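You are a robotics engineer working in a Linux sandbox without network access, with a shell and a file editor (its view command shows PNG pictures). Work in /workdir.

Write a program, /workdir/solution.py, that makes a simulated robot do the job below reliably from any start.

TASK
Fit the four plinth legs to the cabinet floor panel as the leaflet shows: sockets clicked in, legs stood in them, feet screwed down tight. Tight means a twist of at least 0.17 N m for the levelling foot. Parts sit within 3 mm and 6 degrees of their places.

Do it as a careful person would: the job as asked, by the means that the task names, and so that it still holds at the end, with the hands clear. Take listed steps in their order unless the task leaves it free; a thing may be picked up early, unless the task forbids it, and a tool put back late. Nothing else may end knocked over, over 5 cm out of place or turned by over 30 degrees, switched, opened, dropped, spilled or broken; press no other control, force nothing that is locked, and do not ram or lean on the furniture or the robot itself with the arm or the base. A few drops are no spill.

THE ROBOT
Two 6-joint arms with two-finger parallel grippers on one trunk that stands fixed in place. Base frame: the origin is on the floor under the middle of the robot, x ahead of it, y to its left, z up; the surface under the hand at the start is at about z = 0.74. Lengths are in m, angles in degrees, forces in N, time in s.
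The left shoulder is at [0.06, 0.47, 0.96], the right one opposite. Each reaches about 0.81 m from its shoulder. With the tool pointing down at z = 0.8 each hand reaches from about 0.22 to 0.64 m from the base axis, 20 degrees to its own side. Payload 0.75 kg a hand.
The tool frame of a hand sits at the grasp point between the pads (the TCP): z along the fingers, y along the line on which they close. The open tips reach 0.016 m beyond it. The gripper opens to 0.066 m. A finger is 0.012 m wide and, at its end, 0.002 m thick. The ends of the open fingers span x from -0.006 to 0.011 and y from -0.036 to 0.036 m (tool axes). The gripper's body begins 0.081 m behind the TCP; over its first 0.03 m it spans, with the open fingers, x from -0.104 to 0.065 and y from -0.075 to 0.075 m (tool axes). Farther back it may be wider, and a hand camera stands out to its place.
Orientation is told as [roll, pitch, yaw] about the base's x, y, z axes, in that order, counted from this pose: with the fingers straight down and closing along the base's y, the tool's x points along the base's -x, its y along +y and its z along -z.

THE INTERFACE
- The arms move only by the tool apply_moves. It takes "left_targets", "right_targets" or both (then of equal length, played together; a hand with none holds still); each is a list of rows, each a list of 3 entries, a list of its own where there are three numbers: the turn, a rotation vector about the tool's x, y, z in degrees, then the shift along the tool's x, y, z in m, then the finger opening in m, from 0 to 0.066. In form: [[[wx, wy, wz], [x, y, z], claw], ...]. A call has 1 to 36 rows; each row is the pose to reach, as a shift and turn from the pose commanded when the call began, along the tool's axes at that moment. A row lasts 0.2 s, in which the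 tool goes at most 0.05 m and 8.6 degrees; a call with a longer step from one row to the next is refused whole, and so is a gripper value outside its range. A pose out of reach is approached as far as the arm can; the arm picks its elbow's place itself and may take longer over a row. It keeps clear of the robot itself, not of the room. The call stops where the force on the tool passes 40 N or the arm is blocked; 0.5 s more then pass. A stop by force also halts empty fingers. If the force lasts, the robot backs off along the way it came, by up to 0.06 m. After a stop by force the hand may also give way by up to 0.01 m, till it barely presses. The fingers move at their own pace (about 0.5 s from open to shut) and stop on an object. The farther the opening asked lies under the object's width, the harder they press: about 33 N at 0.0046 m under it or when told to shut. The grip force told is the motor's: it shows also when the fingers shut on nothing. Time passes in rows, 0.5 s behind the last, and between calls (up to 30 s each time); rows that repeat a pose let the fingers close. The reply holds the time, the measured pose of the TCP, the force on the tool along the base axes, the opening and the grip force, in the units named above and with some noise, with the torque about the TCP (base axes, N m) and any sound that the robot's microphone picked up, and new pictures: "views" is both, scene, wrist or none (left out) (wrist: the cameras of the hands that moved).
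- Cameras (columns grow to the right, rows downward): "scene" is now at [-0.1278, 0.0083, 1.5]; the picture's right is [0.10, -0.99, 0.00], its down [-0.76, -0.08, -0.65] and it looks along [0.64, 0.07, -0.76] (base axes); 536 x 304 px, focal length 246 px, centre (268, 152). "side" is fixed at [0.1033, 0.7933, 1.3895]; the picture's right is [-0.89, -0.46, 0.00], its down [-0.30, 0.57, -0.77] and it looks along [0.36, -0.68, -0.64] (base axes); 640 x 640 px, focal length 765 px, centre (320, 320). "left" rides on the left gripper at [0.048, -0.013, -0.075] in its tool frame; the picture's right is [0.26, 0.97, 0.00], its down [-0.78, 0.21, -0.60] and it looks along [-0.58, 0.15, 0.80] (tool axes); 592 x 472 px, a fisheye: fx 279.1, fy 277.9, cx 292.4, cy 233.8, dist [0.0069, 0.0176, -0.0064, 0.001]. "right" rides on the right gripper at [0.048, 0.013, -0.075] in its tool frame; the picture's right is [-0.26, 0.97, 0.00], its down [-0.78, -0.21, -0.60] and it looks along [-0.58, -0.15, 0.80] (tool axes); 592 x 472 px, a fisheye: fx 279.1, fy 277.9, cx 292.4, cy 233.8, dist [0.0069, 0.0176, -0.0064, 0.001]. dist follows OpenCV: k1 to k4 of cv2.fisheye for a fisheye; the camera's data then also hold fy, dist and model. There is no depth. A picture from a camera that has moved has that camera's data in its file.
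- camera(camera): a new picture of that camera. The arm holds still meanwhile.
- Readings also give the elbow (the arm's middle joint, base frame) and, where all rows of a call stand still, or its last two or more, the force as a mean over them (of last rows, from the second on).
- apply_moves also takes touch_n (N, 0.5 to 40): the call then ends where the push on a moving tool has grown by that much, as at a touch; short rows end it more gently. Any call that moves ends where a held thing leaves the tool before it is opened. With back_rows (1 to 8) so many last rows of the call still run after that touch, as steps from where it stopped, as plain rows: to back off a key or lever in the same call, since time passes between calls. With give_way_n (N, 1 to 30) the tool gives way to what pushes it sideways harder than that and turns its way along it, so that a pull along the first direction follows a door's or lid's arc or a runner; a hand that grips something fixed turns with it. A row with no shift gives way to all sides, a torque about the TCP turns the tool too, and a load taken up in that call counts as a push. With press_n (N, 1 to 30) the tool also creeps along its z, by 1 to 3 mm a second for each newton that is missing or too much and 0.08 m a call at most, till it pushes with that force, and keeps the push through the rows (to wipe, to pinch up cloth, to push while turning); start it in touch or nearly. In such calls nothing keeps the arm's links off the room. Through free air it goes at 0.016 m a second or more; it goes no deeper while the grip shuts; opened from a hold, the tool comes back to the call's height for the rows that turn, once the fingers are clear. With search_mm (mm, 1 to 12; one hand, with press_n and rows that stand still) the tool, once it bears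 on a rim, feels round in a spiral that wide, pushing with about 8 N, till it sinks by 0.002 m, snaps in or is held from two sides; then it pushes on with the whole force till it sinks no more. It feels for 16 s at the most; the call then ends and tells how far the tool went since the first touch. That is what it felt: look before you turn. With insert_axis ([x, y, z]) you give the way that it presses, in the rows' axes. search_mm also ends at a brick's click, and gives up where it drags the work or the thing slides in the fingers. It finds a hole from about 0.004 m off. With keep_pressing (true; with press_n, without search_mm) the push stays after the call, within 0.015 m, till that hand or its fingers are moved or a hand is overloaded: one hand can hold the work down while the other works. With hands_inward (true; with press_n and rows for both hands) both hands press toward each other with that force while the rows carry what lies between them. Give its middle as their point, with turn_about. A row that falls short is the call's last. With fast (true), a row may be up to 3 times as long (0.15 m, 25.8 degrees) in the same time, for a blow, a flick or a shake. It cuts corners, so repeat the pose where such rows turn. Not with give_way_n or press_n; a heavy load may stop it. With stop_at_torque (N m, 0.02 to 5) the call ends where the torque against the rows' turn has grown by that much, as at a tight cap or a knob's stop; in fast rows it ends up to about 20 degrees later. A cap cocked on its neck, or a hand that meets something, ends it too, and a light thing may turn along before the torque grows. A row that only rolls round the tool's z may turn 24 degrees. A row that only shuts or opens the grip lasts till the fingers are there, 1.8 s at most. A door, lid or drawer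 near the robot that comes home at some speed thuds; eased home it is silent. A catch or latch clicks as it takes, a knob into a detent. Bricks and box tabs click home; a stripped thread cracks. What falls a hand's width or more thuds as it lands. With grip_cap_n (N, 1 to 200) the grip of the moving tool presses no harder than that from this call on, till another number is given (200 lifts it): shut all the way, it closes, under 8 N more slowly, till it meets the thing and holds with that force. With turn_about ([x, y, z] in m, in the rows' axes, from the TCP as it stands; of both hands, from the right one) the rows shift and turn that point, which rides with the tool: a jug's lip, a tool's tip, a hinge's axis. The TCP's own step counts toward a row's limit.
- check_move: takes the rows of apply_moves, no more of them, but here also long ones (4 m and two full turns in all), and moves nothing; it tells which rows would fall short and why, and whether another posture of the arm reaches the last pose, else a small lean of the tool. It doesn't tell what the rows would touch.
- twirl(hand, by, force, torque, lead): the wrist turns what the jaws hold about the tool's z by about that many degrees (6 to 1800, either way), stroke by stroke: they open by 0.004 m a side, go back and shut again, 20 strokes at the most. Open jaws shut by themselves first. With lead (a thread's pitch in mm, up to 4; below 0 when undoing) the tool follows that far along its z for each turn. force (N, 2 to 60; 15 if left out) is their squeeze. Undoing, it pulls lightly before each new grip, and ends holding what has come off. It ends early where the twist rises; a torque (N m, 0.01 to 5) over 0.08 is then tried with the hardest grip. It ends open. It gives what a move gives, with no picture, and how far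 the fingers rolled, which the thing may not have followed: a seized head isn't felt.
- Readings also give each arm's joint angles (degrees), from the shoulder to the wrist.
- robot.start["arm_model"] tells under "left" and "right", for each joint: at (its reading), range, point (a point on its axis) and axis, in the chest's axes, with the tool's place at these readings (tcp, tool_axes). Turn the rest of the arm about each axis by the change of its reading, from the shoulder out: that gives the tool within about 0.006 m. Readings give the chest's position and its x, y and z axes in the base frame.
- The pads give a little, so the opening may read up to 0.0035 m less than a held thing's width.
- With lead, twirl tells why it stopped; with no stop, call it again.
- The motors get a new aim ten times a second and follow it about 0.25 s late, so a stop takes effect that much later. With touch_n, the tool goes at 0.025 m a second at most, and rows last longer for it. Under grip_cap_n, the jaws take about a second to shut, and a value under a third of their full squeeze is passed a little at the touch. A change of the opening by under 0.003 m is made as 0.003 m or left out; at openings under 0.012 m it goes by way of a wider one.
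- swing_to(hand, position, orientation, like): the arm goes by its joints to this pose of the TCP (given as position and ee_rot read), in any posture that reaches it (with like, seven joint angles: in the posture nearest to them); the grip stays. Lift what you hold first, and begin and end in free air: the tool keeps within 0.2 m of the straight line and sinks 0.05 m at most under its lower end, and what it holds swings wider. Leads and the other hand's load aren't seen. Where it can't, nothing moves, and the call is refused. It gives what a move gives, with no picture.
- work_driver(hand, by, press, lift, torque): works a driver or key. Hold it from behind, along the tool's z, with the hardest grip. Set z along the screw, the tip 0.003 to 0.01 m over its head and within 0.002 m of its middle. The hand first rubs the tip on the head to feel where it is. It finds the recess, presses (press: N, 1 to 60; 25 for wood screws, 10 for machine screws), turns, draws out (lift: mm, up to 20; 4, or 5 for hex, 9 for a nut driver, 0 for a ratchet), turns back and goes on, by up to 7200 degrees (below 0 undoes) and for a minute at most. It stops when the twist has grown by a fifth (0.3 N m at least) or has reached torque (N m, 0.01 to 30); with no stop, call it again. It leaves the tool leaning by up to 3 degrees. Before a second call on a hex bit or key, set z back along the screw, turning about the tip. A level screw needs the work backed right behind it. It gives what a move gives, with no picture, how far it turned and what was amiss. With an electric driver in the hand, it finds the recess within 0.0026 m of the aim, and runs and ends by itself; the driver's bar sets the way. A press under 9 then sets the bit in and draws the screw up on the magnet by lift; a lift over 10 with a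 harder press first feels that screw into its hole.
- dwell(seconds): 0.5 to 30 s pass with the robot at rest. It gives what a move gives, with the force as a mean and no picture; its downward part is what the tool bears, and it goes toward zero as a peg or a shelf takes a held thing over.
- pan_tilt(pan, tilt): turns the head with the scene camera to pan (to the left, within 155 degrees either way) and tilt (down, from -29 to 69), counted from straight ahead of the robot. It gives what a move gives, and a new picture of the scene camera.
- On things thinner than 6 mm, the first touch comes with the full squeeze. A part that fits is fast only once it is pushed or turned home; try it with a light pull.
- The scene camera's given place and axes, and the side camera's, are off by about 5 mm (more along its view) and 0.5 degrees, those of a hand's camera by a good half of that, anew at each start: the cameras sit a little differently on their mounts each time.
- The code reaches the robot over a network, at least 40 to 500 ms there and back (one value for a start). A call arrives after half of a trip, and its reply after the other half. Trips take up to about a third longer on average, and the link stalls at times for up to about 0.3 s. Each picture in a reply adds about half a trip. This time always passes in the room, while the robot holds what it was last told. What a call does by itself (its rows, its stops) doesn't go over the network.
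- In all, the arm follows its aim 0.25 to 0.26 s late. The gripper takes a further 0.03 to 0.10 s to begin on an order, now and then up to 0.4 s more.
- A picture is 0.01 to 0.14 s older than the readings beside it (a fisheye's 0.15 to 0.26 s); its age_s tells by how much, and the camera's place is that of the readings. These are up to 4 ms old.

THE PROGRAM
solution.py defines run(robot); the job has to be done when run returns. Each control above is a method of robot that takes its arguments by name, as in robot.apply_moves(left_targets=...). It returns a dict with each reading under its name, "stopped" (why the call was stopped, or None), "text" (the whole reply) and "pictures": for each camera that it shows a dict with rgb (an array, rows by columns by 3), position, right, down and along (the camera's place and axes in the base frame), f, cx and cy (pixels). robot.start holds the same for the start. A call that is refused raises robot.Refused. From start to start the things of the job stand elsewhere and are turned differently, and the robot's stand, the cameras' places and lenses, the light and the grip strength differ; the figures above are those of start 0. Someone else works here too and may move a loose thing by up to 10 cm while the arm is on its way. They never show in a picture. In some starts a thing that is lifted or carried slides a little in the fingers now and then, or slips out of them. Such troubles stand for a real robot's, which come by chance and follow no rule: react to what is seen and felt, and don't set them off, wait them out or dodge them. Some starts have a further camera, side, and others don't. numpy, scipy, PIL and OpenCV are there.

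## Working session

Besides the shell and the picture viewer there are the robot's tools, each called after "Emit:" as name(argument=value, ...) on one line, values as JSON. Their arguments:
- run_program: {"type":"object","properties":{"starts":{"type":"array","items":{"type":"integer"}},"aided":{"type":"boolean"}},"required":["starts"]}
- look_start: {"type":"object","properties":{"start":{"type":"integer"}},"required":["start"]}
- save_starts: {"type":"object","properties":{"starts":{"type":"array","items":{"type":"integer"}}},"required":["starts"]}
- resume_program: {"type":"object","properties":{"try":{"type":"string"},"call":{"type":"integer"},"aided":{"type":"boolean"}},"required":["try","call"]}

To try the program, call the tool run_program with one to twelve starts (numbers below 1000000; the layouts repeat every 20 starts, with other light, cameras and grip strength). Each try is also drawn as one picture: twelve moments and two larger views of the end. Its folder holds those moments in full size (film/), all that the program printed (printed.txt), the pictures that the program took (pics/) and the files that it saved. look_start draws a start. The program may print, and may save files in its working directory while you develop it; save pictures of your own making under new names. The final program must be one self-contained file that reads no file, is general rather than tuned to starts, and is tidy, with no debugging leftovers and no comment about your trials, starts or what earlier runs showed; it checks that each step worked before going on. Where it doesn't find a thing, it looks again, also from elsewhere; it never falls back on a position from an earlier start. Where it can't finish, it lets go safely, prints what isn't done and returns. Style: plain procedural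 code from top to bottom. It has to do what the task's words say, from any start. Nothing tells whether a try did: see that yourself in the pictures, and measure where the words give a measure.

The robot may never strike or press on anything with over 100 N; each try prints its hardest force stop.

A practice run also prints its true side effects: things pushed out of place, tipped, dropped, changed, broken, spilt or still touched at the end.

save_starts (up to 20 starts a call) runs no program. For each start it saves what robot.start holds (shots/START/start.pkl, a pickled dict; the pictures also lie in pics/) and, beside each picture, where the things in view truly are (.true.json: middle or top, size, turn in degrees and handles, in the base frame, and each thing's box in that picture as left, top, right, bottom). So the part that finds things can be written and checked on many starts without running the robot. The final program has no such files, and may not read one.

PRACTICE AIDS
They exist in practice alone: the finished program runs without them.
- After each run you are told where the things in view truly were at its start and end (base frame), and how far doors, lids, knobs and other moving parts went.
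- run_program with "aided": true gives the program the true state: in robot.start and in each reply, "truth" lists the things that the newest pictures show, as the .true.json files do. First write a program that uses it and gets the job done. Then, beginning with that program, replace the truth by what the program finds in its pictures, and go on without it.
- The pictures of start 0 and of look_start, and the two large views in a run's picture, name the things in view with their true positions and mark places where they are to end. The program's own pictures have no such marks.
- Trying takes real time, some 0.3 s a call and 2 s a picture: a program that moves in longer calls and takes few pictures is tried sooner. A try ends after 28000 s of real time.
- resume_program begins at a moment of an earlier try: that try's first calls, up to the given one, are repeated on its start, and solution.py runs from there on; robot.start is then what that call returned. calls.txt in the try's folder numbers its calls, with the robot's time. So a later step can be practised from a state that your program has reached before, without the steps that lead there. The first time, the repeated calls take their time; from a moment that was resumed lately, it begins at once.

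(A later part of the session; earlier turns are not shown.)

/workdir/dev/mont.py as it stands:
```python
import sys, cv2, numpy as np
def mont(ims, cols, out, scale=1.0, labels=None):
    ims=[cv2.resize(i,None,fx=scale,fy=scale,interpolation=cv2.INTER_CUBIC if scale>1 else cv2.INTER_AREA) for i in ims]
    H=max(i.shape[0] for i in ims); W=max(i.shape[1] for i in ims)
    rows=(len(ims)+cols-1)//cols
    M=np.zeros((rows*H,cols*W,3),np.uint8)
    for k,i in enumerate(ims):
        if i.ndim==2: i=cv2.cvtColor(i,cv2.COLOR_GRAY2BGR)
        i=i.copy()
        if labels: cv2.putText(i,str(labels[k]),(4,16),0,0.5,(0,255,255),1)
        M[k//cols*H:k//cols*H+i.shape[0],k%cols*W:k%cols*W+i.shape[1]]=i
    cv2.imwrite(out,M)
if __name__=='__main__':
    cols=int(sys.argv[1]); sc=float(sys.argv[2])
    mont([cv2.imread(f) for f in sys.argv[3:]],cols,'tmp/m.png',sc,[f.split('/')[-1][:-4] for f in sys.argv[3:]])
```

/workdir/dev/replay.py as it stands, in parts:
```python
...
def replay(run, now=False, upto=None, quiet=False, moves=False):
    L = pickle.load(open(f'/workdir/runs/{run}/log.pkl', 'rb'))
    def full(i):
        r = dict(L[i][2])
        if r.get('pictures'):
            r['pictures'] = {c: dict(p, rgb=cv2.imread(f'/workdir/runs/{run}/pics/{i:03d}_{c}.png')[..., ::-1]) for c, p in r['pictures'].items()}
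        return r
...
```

```bash
cd /workdir; cut -c1-330 runs/009_start3/printed.txt | head -120
```

```text
   3 - survey panel <464.0 52.0 758.0 yaw -3.5 lean 0.0> 0.78
   3 - survey rack <476.0 420.0 768.0 yaw 11.2 lean 0.0> 0.83
   3 - survey rack <504.0 -328.0 768.0 yaw 7.5 lean 0.0> 0.80
   7 L mount [-0.1 0.6 -0.9] [-0.1 0.2 0.3] 0.93
   8 L cal 0.41 242 1.00 [0.0 0.3 0.0 0.1 -4.8 -2.0 0.1] <483.9 63.8 758.0 yaw -0.7 lean 0.0> 0.31
  11 L cal 0.21 118 0.48 [-0.0 -0.1 0.0 0.5 -6.1 -0.6 1.7] <473.3 73.0 758.0 yaw -3.6 lean 0.0> 10.09
  14 L cal 0.28 218 0.84 [0.0 -0.5 -0.0 1.1 -6.0 -0.8 2.6] <475.3 75.3 758.0 yaw -1.6 lean 0.0> 12.92
  17 L cal 0.34 142 1.00 [-0.0 -0.2 -0.0 0.7 -6.0 -1.0 1.8] <477.1 72.6 758.0 yaw -1.7 lean 0.0> 14.54
  17 L take socket -1 (-1, 1) [0.0 -0.0 0.0]
  22 L  search left <473.0 438.0 768.0 yaw 17.0 lean 0.0> 0.85 0.90
  22 L  find left <478.1 433.2 768.0 yaw 16.4 lean 0.0> 624 0.84 trim [-1.2 -1.0 1.4]
  24 L  find left <478.2 431.9 768.0 yaw 16.4 lean 0.0> 572 0.82 trim [-1.3 -0.9 1.0]
  27 L  grasped [0.9 -0.1 -0.9] [-0.5 0.2 -0.1] 36.00
  31 L  held socket [-0.0 0.4 -0.2] [0.4 0.4 -0.0] 102 0.77
  36 L  held socket [-0.0 0.0 0.1] [0.1 0.0 0.2] 105 0.80
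  36 L  find panel <484.7 66.4 758.0 yaw 0.3 lean 0.0> 153 1.00 trim [-1.4 -0.4 -0.2]
  41 L  held socket [-0.0 0.0 0.0] [0.0 0.0 0.1] 108 0.81
  41 L  find panel <484.5 64.8 758.0 yaw 0.3 lean 0.0> 145 1.00 trim [-1.6 -0.4 -0.6]
  42 L   at <0.3 -0.9 23.5 yaw -0.0 lean 0.4>
  43 L   at <1.6 -0.6 21.7 yaw -0.0 lean 0.5>
  44 L   at <0.8 0.6 14.4 yaw -0.0 lean 0.1>
  45 L   at <0.9 0.7 14.3 yaw 0.1 lean 0.2>
  46 L    move 10 [0.0 0.0 0.0] {'press_n': 25, 'search_mm': 3, 'insert_axis': [0.0114392386381674, -0.001210200321101707, 0.9999338374285381]} -> [401.3 219.2 782.1] [-0.1 -1.0 0.6] F [-0.6 -0.1 -4.6] g 36.00 stopped in row 10 (left hand): it sank and bears again, or is held from two sides; the commanded pose is now the measure
  46 L   at <0.7 -0.0 -0.6 yaw 0.1 lean 0.4>
  47 L  held socket [-0.0 0.0 -0.3] [0.2 0.7 -0.0] 101 0.75
  47 L  find panel <484.5 64.7 758.0 yaw 0.3 lean 0.0> 136 1.00 trim [-1.6 -0.4 -0.7]
  47 L   at <0.3 0.3 -0.3 yaw 0.1 lean 0.4>
  50 L  find panel <484.4 66.3 758.0 yaw 0.3 lean 0.0> 300 0.84 trim [-1.5 -0.2 -0.3]
  50 -    truth leg socket [0.392, 0.205, 0.767] -94.00 0 [0.747, 0.786]
  50 L take leg -1 (-1, 1) [0.0 -15.0 0.0]
  55 L  search left <478.2 419.9 768.0 yaw 16.4 lean 0.0> 0.51 0.65
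  55 L  find left <480.4 425.9 768.0 yaw 16.7 lean 0.0> 295 0.91 trim [-0.7 -0.7 3.0]
  58 L  find left <480.8 425.4 768.0 yaw 16.7 lean 0.0> 279 0.94 trim [-0.7 -0.9 2.5]
  63 L  grasped [-0.7 -1.5 0.0] [0.1 -0.0 -0.0] 32.80
  67 L  held leg [-0.8 1.8 -0.9] [1.1 -0.6 -0.3] 88 0.75
  72 L  held leg [0.0 -0.0 0.1] [-0.0 0.2 0.0] 83 0.70
  72 L  search panel <517.4 87.3 758.0 yaw 11.0 lean 0.0> 0.15 0.51
  72 L  find panel <495.8 71.0 758.0 yaw 1.2 lean 0.0> 125 0.63 trim [-0.7 -1.5 -0.3]
  74 L  held leg [0.1 -0.1 -0.1] [-0.1 -0.1 0.0] 87 0.74
  74 L  search panel <519.8 89.0 758.0 yaw 11.9 lean 0.0> 0.16 0.46
  74 L  find panel <498.7 72.0 758.0 yaw 2.0 lean 0.0> 107 0.56 trim [-0.9 -1.3 0.1]
  75 L   at <-1.8 -0.5 33.9 yaw -0.4 lean 0.3>
  76 L   at <0.9 0.7 30.0 yaw 0.1 lean 0.4>
  77 L   at <-0.1 -0.6 27.6 yaw 0.3 lean 0.1>
  78 L   at <-0.1 -0.8 26.8 yaw 0.3 lean 0.2>
  79 L    move 10 [0.0 0.0 0.0] {'press_n': 25, 'search_mm': 3, 'insert_axis': [0.2484498486917436, -0.019367064054006993, 0.9684511291309318]} -> [409.7 221.6 848.8] [0.0 -15.8 0.4] F [-1.1 1.1 4.8] g 32.40 stopped in row 10 (left hand): it sank and bears again, or is held from two sides; the commanded pose is now the measured 
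  79 L   at <1.0 -4.0 -0.1 yaw -0.9 lean 1.8>
  80 L  held leg [-0.6 -0.2 -0.6] [-1.3 2.9 0.4] 58 0.55
  80 L  search panel <522.8 89.0 758.0 yaw 13.2 lean 0.0> 0.14 0.42
  80 L  find panel <521.5 87.7 758.0 yaw 11.6 lean 0.0> 57 0.30 trim [-0.9 -1.3 0.1]
  80 L   at <-2.9 -2.1 0.7 yaw -0.8 lean 1.5>
  83 L  find panel <484.8 69.7 758.0 yaw 0.5 lean 0.0> 328 0.76 trim [-0.8 0.2 1.6]
  83 -    truth plinth leg [0.392, 0.205, 0.816] -94.00 0 [0.763, 0.868]
  83 L take foot -1 (-1, 1) [0.0 -0.0 15.0]
  88 L  search left <471.8 431.4 768.0 yaw 13.8 lean 0.0> 0.81 0.91
  88 L  find left <478.4 429.4 768.0 yaw 16.5 lean 0.0> 398 0.91 trim [-1.0 -1.2 1.1]
  90 L  find left <478.7 428.4 768.0 yaw 16.5 lean 0.0> 370 0.85 trim [-1.2 -1.2 0.9]
  93 L  grasped [-0.3 1.1 -0.4] [-0.4 -0.1 -0.1] 50.00
  97 L  held foot [0.5 -0.8 -0.2] [0.2 0.0 -0.0] 49 0.89
 101 L  held foot [-0.1 0.0 0.1] [0.1 0.1 0.0] 53 0.96
 101 L  search panel <493.8 69.7 758.0 yaw 1.8 lean 0.0> 0.33 0.74
 101 L  find panel <487.9 66.1 758.0 yaw 0.7 lean 0.0> 224 0.64 trim [-1.8 -0.5 -0.6]
 103 L  held foot [-0.0 0.0 0.0] [0.0 -0.0 0.1] 53 0.96
 103 L  search panel <487.9 69.1 758.0 yaw 0.7 lean 0.0> 0.34 0.71
 103 L  find panel <486.7 65.9 758.0 yaw 0.7 lean 0.0> 218 0.65 trim [-1.8 -0.4 -0.2]
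 104 L   at <0.8 0.1 32.7 yaw 0.0 lean 0.2>
 105 L   at <0.1 -0.8 28.5 yaw 0.0 lean 0.2>
 106 L   at <-0.3 -0.9 27.1 yaw 0.0 lean 0.1>
 107 L   at <-0.3 -1.1 24.2 yaw -0.0 lean 0.2>
 108 L    move 10 [0.0 0.0 0.0] {'press_n': 6, 'search_mm': 3, 'insert_axis': [0.0013062787937637556, 0.002547278446441226, 0.9999959024957196]} -> [404.6 218.3 896.1] [-0.0 0.4 -14.6] F [-3.5 3.7 8.9] g 50.00  the left tool went since the first touch: [0.0016, -0.0006, 0.0]
 108 L   at <1.5 -0.6 8.9 yaw -0.2 lean 0.5>
 109 L  held foot [-0.1 -0.0 -0.0] [-0.0 0.3 -0.0] 53 0.96
 109 L  search panel <480.7 65.9 758.0 yaw 0.7 lean 0.0> 0.36 0.69
 109 L  find panel <485.3 66.0 758.0 yaw 0.6 lean 0.0> 234 0.68 trim [-1.7 -0.2 0.4]
 109 L   at <1.9 -0.3 9.5 yaw -0.1 lean 1.0>
 110 L twirl [404.6 220.5 887.9] fingers rolled: 720.0 | strokes: 6 None
 112 L twirl [403.5 218.3 872.7] fingers rolled: 356.0 | strokes: 5 the twist at the wrist rose to the torque asked for
 114 L twirl [404.9 220.0 872.1] fingers rolled: 6.0 | strokes: 2 the twist at the wrist rose to the torque asked for
 118 L  find panel <487.2 67.9 758.0 yaw 0.3 lean 0.0> 387 0.83 trim [-1.7 -0.3 -0.1]
 118 -    truth levelling foot [0.394, 0.207, 0.865] -124.00 0 [0.846, 0.883]
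 125 R mount [2.1 3.2 0.1] [0.1 -0.1 -0.0] 0.94
 126 R cal 0.30 274 0.96 [0.0 0.0 -0.0 -0.1 -2.2 -1.3 -0.1] <473.1 37.9 758.0 yaw -5.2 lean 0.0> 0.16
 129 R cal 0.19 64 0.16 [-0.0 -5.2 0.0 13.7 -1.2 -13.1 -5.8] <496.5 63.2 758.0 yaw -1.5 lean 0.0> 39.18
 133 R cal 0.20 57 0.29 [-0.0 -4.0 -0.0 12.0 0.0 -11.9 -3.9] <489.5 65.0 758.0 yaw -1.5 lean 0.0> 44.29
 136 R cal 0.16 179 1.00 [-0.0 -7.7 0.0 17.1 -0.5 -12.7 -4.2] <466.2 41.7 758.0 yaw -0.9 lean 0.0> 51.03
 136 R take socket 1 (-1, -1) [0.0 -0.0 0.0]
 141 R  search right <462.0 -346.0 768.0 yaw 7.5 lean 0.0> 0.53 0.91
 141 R  find right <468.4 -362.6 768.0 yaw 9.6 lean 0.0> 660 0.84 trim [-2.1 0.8 21.7]
 144 R  find right <454.2 -363.5 768.0 yaw 9.0 lean 0.0> 554 0.76 trim [-1.6 1.5 15.2]
 149 R  grasped [0.4 0.1 -0.4] [0.0 0.1 0.4] 54.40
 153 R  held socket [1.7 -0.4 -7.1] [0.1 0.5 -0.2] 110 0.66
 158 R  held socket [0.0 0.0 0.0] [0.0 0.1 -0.2] 118 0.71
 158 R  search panel <424.2 2.7 758.0 yaw -0.9 lean 0.0> 0.11 0.18
 158 R  find panel <434.1 6.9 758.0 yaw -1.5 lean 0.0> 162 1.00 trim [-2.3 0.2 11.0]
 163 R  held socket [0.0 -0.0 -0.0] [-0.1 -0.0 -0.0] 120 0.72
 163 R  find panel <426.9 -0.4 758.0 yaw -2.1 lean 0.0> 159 1.00 trim [-2.3 0.6 9.9]
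 164 R   at <-0.6 -3.0 12.9 yaw 0.3 lean 0.7>
 165 R   at <-0.4 -0.9 17.3 yaw -0.2 lean 0.1>
 166 R   at <-0.6 -0.8 17.4 yaw -0.3 lean 0.1>
 167 R   at <-0.2 0.4 17.9 yaw -0.2 lean 0.1>
 168 R    move 10 [0.0 0.0 0.0] {'press_n': 25, 'search_mm': 3, 'insert_axis': [0.009997820831342964, -0.001332827078650048, 0.9999491322815385]} -> [343.7 -148.1 788.2] [1.2 -1.5 -1.0] F [-4.8 -2.7 10.5] g 54.40  the right tool went since the first touch: [0.0009, 0.0017, 0.0001]
 168 R   at <3.2 4.5 12.8 yaw 1.1 lean 1.5>
 169 R  held socket [-0.3 -0.0 -0.0] [0.1 1.3 -0.1] 120 0.72
 169 R  find panel <425.4 -1.7 758.0 yaw -2.0 lean 0.0> 155 1.00 trim [-2.1 0.7 8.5]
 169 R   at <4.1 6.3 11.4 yaw 1.1 lean 1.2>
 172 R  search panel <431.4 1.3 758.0 yaw -2.0 lean 0.0> 0.28 0.36
 172 R  find panel <443.6 1.1 758.0 yaw -2.9 lean 0.0> 166 0.46 trim [-2.1 0.7 8.5]
 172 -    truth leg socket [0.372, -0.1, 0.778] -91.00 0 [0.758, 0.797]
 172 R take leg 1 (-1, -1) [0.0 -15.0 0.0]
 177 R  search right <472.2 -360.5 768.0 yaw 9.0 lean 0.0> 0.56 0.73
 177 R  find right <470.1 -357.2 768.0 yaw 10.0 lean 0.0> 337 0.95 trim [-1.0 1.5 22.9]
 180 R  find right <472.6 -358.2 768.0 yaw 10.2 lean 0.0> 286 0.93 trim [-1.0 1.3 16.9]
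 183 R  grasped [-3.9 -0.8 -0.9] [0.4 0.5 -0.4] 32.40
 187 R  held leg [-1.9 -0.2 -3.9] [-0.1 -0.0 0.0] 69 0.58
 192 R  held leg [-0.0 0.1 -0.2] [0.1 -0.2 -0.0] 80 0.67
 192 R  search panel <461.4 -25.7 758.0 yaw -20.7 lean 0.0> 0.16 0.40
 192 R  find panel <461.0 -28.8 758.0 yaw -20.5 lean 0.0> 78 0.24 trim [-1.0 1.3 16.9]
 195 R  held leg [0.1 -0.0 -0.0] [-0.0 0.0 -0.0] 75 0.63
 195 R  search panel <455.4 -22.7 758.0 yaw -18.0 lean 0.0> 0.14 0.34
 195 R  find panel <454.3 -23.5 758.0 yaw -17.1 lean 0.0> 60 0.27 trim [-1.0 1.3 16.9]
```

View /workdir/runs/009_start3/film.png

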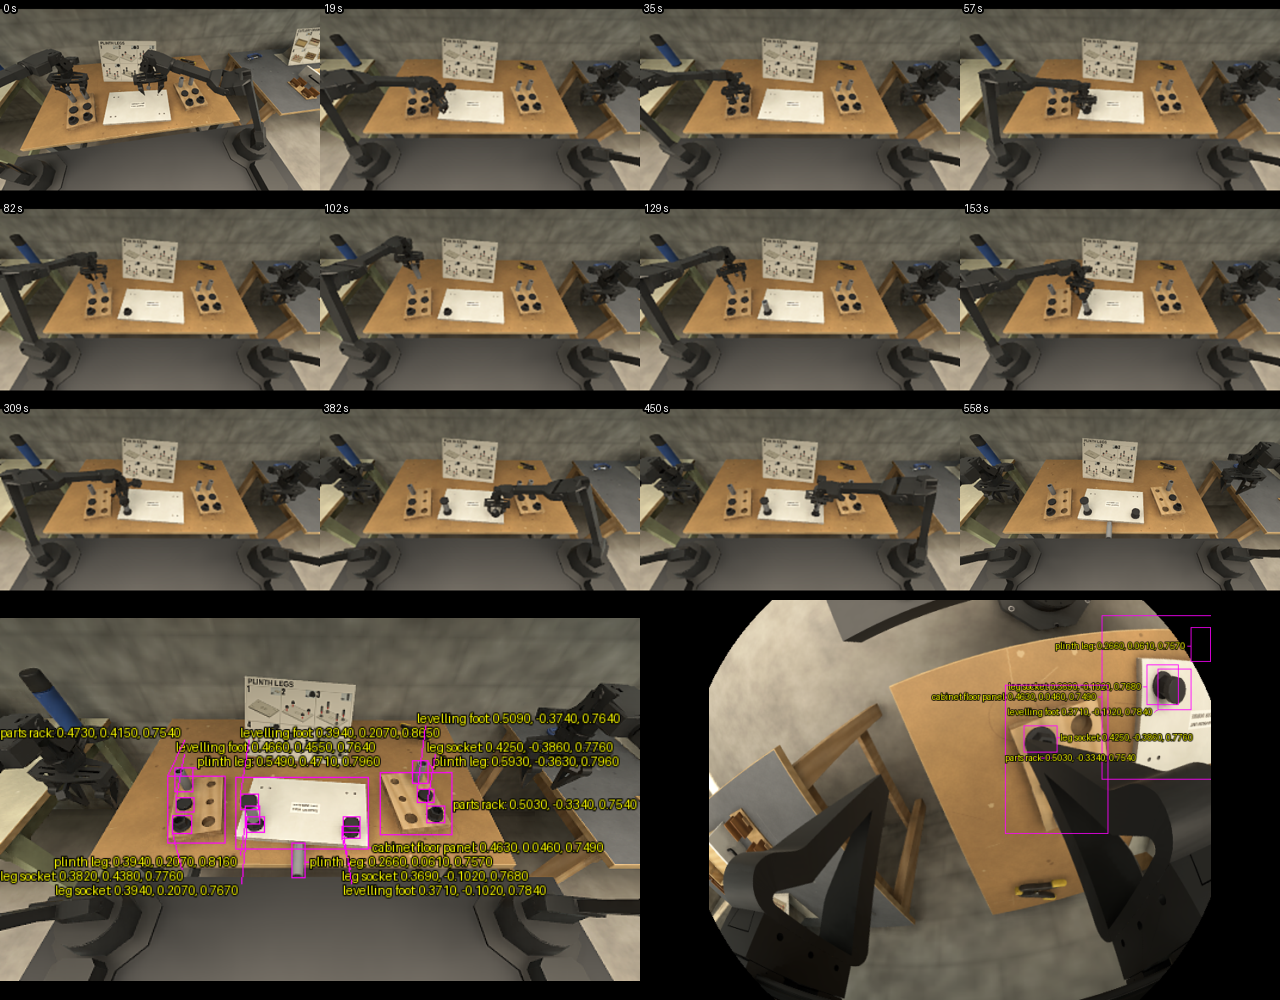

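```bash
cd /workdir; python3 dev/replay.py 009_start3 8 11 14 17 126 129 133 136 41
```

```text
[ WARN:0@0.336] global loadsave.cpp:275 findDecoder imread_('/workdir/runs/009_start3/pics/003_scene.png'): can't open/read file: check file path/integrity
Traceback (most recent call last):
  File "/workdir/dev/replay.py", line 41, in <module>
    m, L = replay(sys.argv[1], '--now' in sys.argv, max(calls) if calls else None, quiet='--say' not in sys.argv and bool(calls), moves='--moves' in sys.argv)
           ~~~~~~^^^^^^^^^^^^^^^^^^^^^^^^^^^^^^^^^^^^^^^^^^^^^^^^^^^^^^^^^^^^^^^^^^^^^^^^^^^^^^^^^^^^^^^^^^^^^^^^^^^^^^^^^^^^^^^^^^^^^^^^^^^^^^^^^^^^^^^^^^^^^
  File "/workdir/dev/replay.py", line 27, in replay
    try: m.run(Robot())
         ~~~~~^^^^^^^^^
  File "sol", line 860, in run
  File "sol", line 784, in begin
  File "sol", line 619, in survey
  File "sol", line 808, in call
  File "/workdir/dev/replay.py", line 21, in call
    return full(s.i)
  File "/workdir/dev/replay.py", line 11, in full
    r['pictures'] = {c: dict(p, rgb=cv2.imread(f'/workdir/runs/{run}/pics/{i:03d}_{c}.png')[..., ::-1]) for c, p in r['pictures'].items()}
                                    ~~~~~~~~~~~~~~~~~~~~~~~~~~~~~~~~~~~~~~~~~~~~~~~~~~~~~~~^^^^^^^^^^^
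TypeError: 'NoneType' object is not subscriptable
```

View /workdir/tmp/m.png

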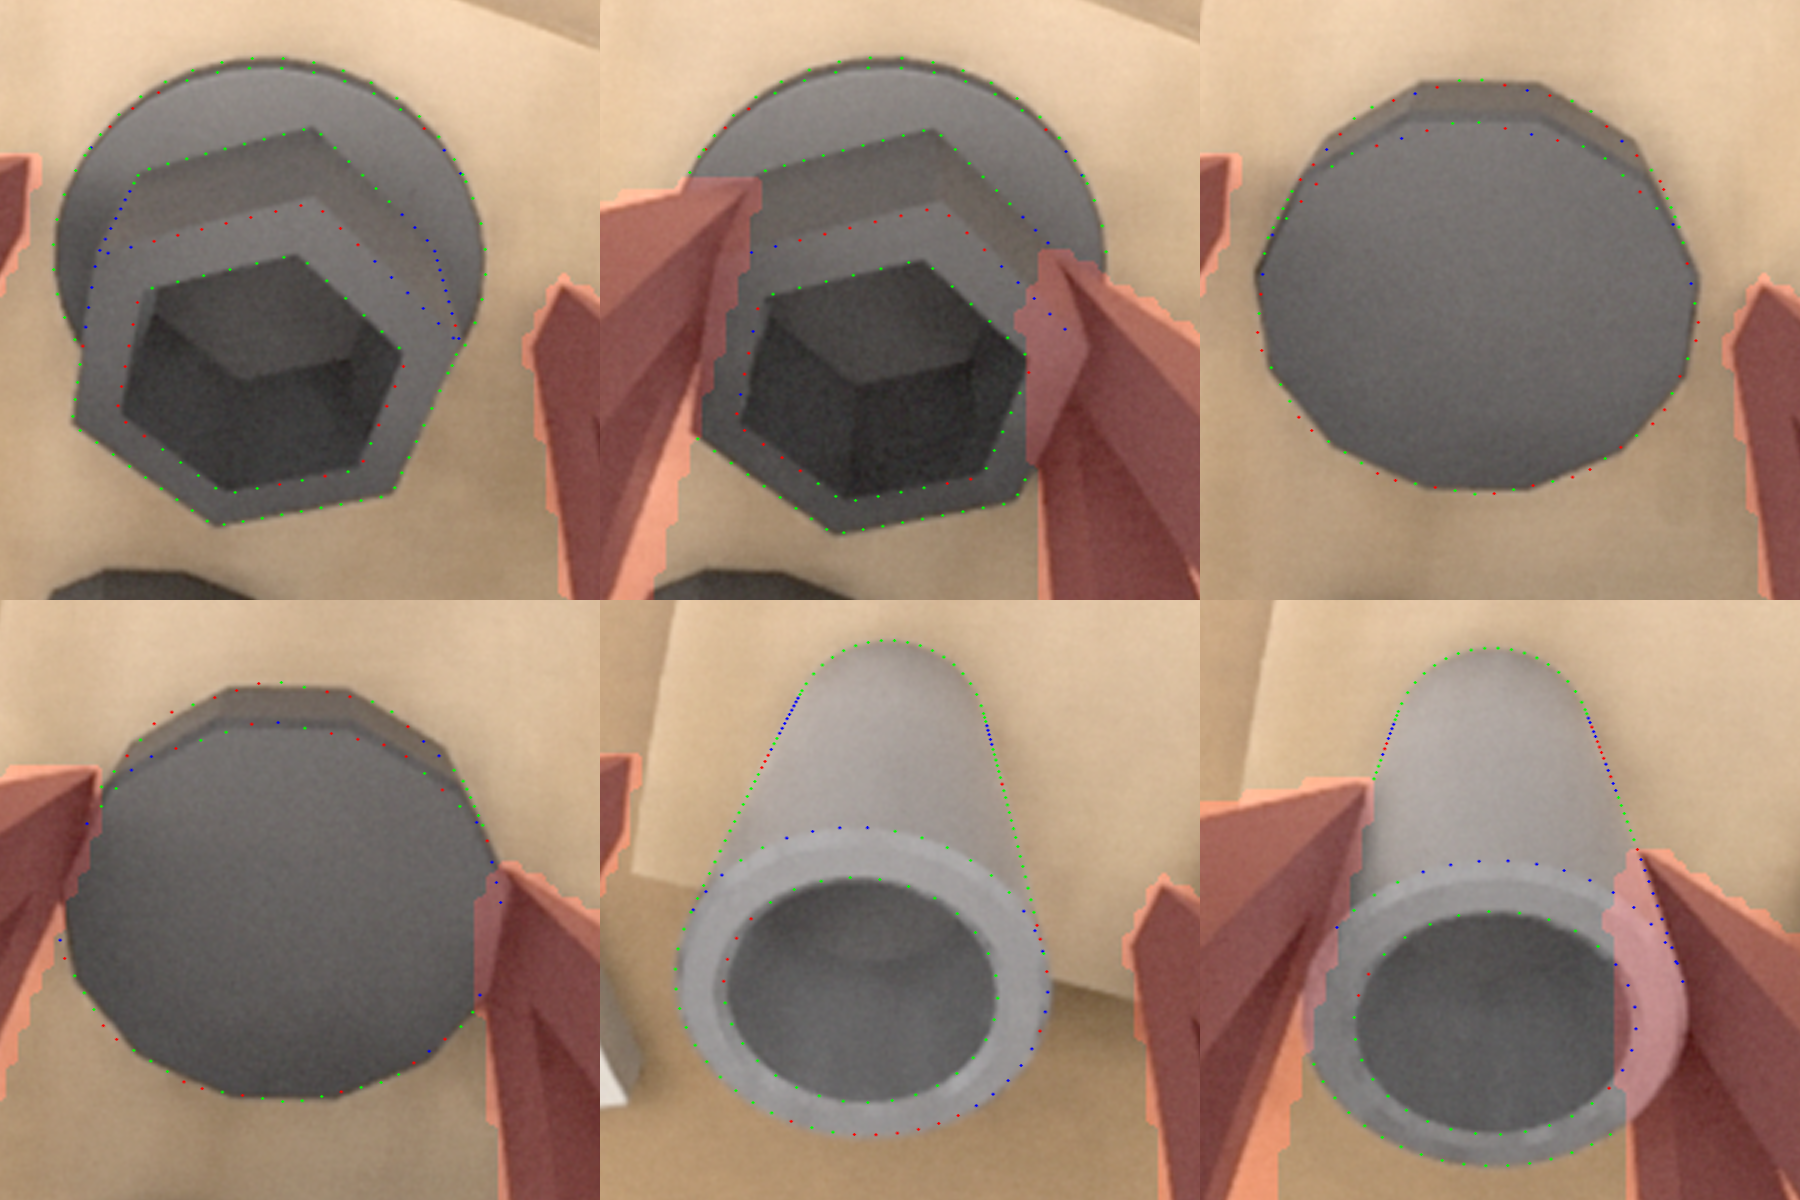

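```bash
cd /workdir; ls runs/009_start3/pics | grep png | head -20 | tr '\n' ' '; head -12 runs/009_start3/calls.txt; python3 - <<'E'
import pickle
L=pickle.load(open('/workdir/runs/009_start3/log.pkl','rb'))
print([(i,l[0],list(l[2].get('pictures') or [])) for i,l in enumerate(L[:30]) if l[2].get('pictures')])
print(L[46][2]['text'][:1500])
print(L[112][2]['text'][-700:])
E
```

```text
000_left.png 000_right.png 000_scene.png 000_side.png 004_scene.png 009_left.png 010_left.png 014_left.png 017_left.png 021_left.png 028_left.png 030_left.png 039_left.png 045_left.png 051_left.png 059_left.png 062_left.png 069_left.png 072_left.png 083_left.png 1 2.3 s apply_moves
2 6.0 s apply_moves
3 7.3 s pan_tilt
4 10.6 s apply_moves
5 11.7 s apply_moves
6 12.9 s apply_moves
7 14.0 s apply_moves
8 15.3 s apply_moves
9 17.7 s apply_moves
10 18.9 s apply_moves
11 20.0 s apply_moves
12 22.2 s apply_moves
[(0, 'start', ['scene', 'right', 'left', 'side']), (3, 'pan_tilt', ['scene']), (7, 'apply_moves', ['left']), (8, 'apply_moves', ['left']), (11, 'apply_moves', ['left']), (14, 'apply_moves', ['left']), (17, 'apply_moves', ['left']), (22, 'apply_moves', ['left']), (24, 'apply_moves', ['left'])]
time: 71.2
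left_position: [0.3915, 0.212, 0.7841]
left_ee_rot: [-1.6, 2.5, 2.8]
left_force: [-0.6, -0.1, -4.6]
left_mean force: [-3.5, 3.4, 9.28]
left_moment: [-0.2, -0.3, 0.03]
left_grip_width: 0.036
left_gripper_force: 33.2
left_joint angles: [36.5, 30.5, 0.0, 102.5, 3.8, 48.0, 36.7]
left_elbow: [0.2239, 0.349, 1.1881]
right_position: [0.2671, -0.498, 1.0153]
right_ee_rot: [1.2, 0.1, -0.3]
right_force: [0.3, 0.9, -0.8]
right_mean force: [0.13, 0.1, -0.05]
right_moment: [0.02, -0.02, -0.05]
right_grip_width: 0.066
right_gripper_force: 0.0
right_joint angles: [-8.9, -27.9, 0.0, 125.2, 1.2, 83.0, -8.7]
right_elbow: [-0.027, -0.457, 1.2529]
left joints allow a turn about the tool's z of: [210.0, -130.0]
the left tool went since the first touch: [-0.0005, 0.001, -0.0097]
chest position: [0.0001, 0.0, 0.96]
chest axes: [[1.0, 0.0, -0.0001], [0.0, 1.0, 0.0], [0.0001, 0.0, 1.0]]
head pan, tilt: [0.0, 50.0]
heard: snap
stopped in row 10 (left hand): it sank and bears again, or is held from two sides; the commanded pose is now the measured one
.01, -0.03]
left_grip_width: 0.066
left_gripper_force: 0.1
left_joint angles: [35.9, 21.2, 0.0, 97.5, 5.2, 62.7, -20.1]
left_elbow: [0.1929, 0.3739, 1.2181]
right_position: [0.267, -0.498, 1.0155]
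right_ee_rot: [1.2, 0.0, -0.2]
right_force: [-0.4, -0.3, 0.3]
right_mean force: [-0.04, -0.04, 0.07]
right_moment: [-0.02, 0.0, -0.01]
right_grip_width: 0.066
right_gripper_force: 0.1
right_joint angles: [-8.9, -28.0, 0.0, 125.2, 1.2, 83.0, -8.8]
right_elbow: [-0.027, -0.4561, 1.253]
chest position: [0.0, 0.0, 0.96]
chest axes: [[1.0, 0.0, 0.0], [0.0, 1.0, 0.0], [0.0, 0.0, 1.0]]
head pan, tilt: [0.0, 50.0]
fingers rolled: 356.0
strokes: 5
stopped: the twist at the wrist rose to the torque asked for
```

```bash
cd /workdir; python3 - <<'E'
s=open('dev/replay.py').read()
s=s.replace('''    def full(i):
''','''    import os
    numbers = sorted({int(f.split('_')[0]) for f in os.listdir(f'/workdir/runs/{run}/pics') if f.endswith('.png')})
    index = dict(zip([i for i, l in enumerate(L) if l[2].get('pictures')], numbers))
    def full(i):
''').replace("pics/{i:03d}_{c}.png","pics/{index[i]:03d}_{c}.png")
open('dev/replay.py','w').write(s)
E
python3 dev/replay.py 009_start3 8 11 14 17 126 129 133 136 74
```

```text
(no output)
```

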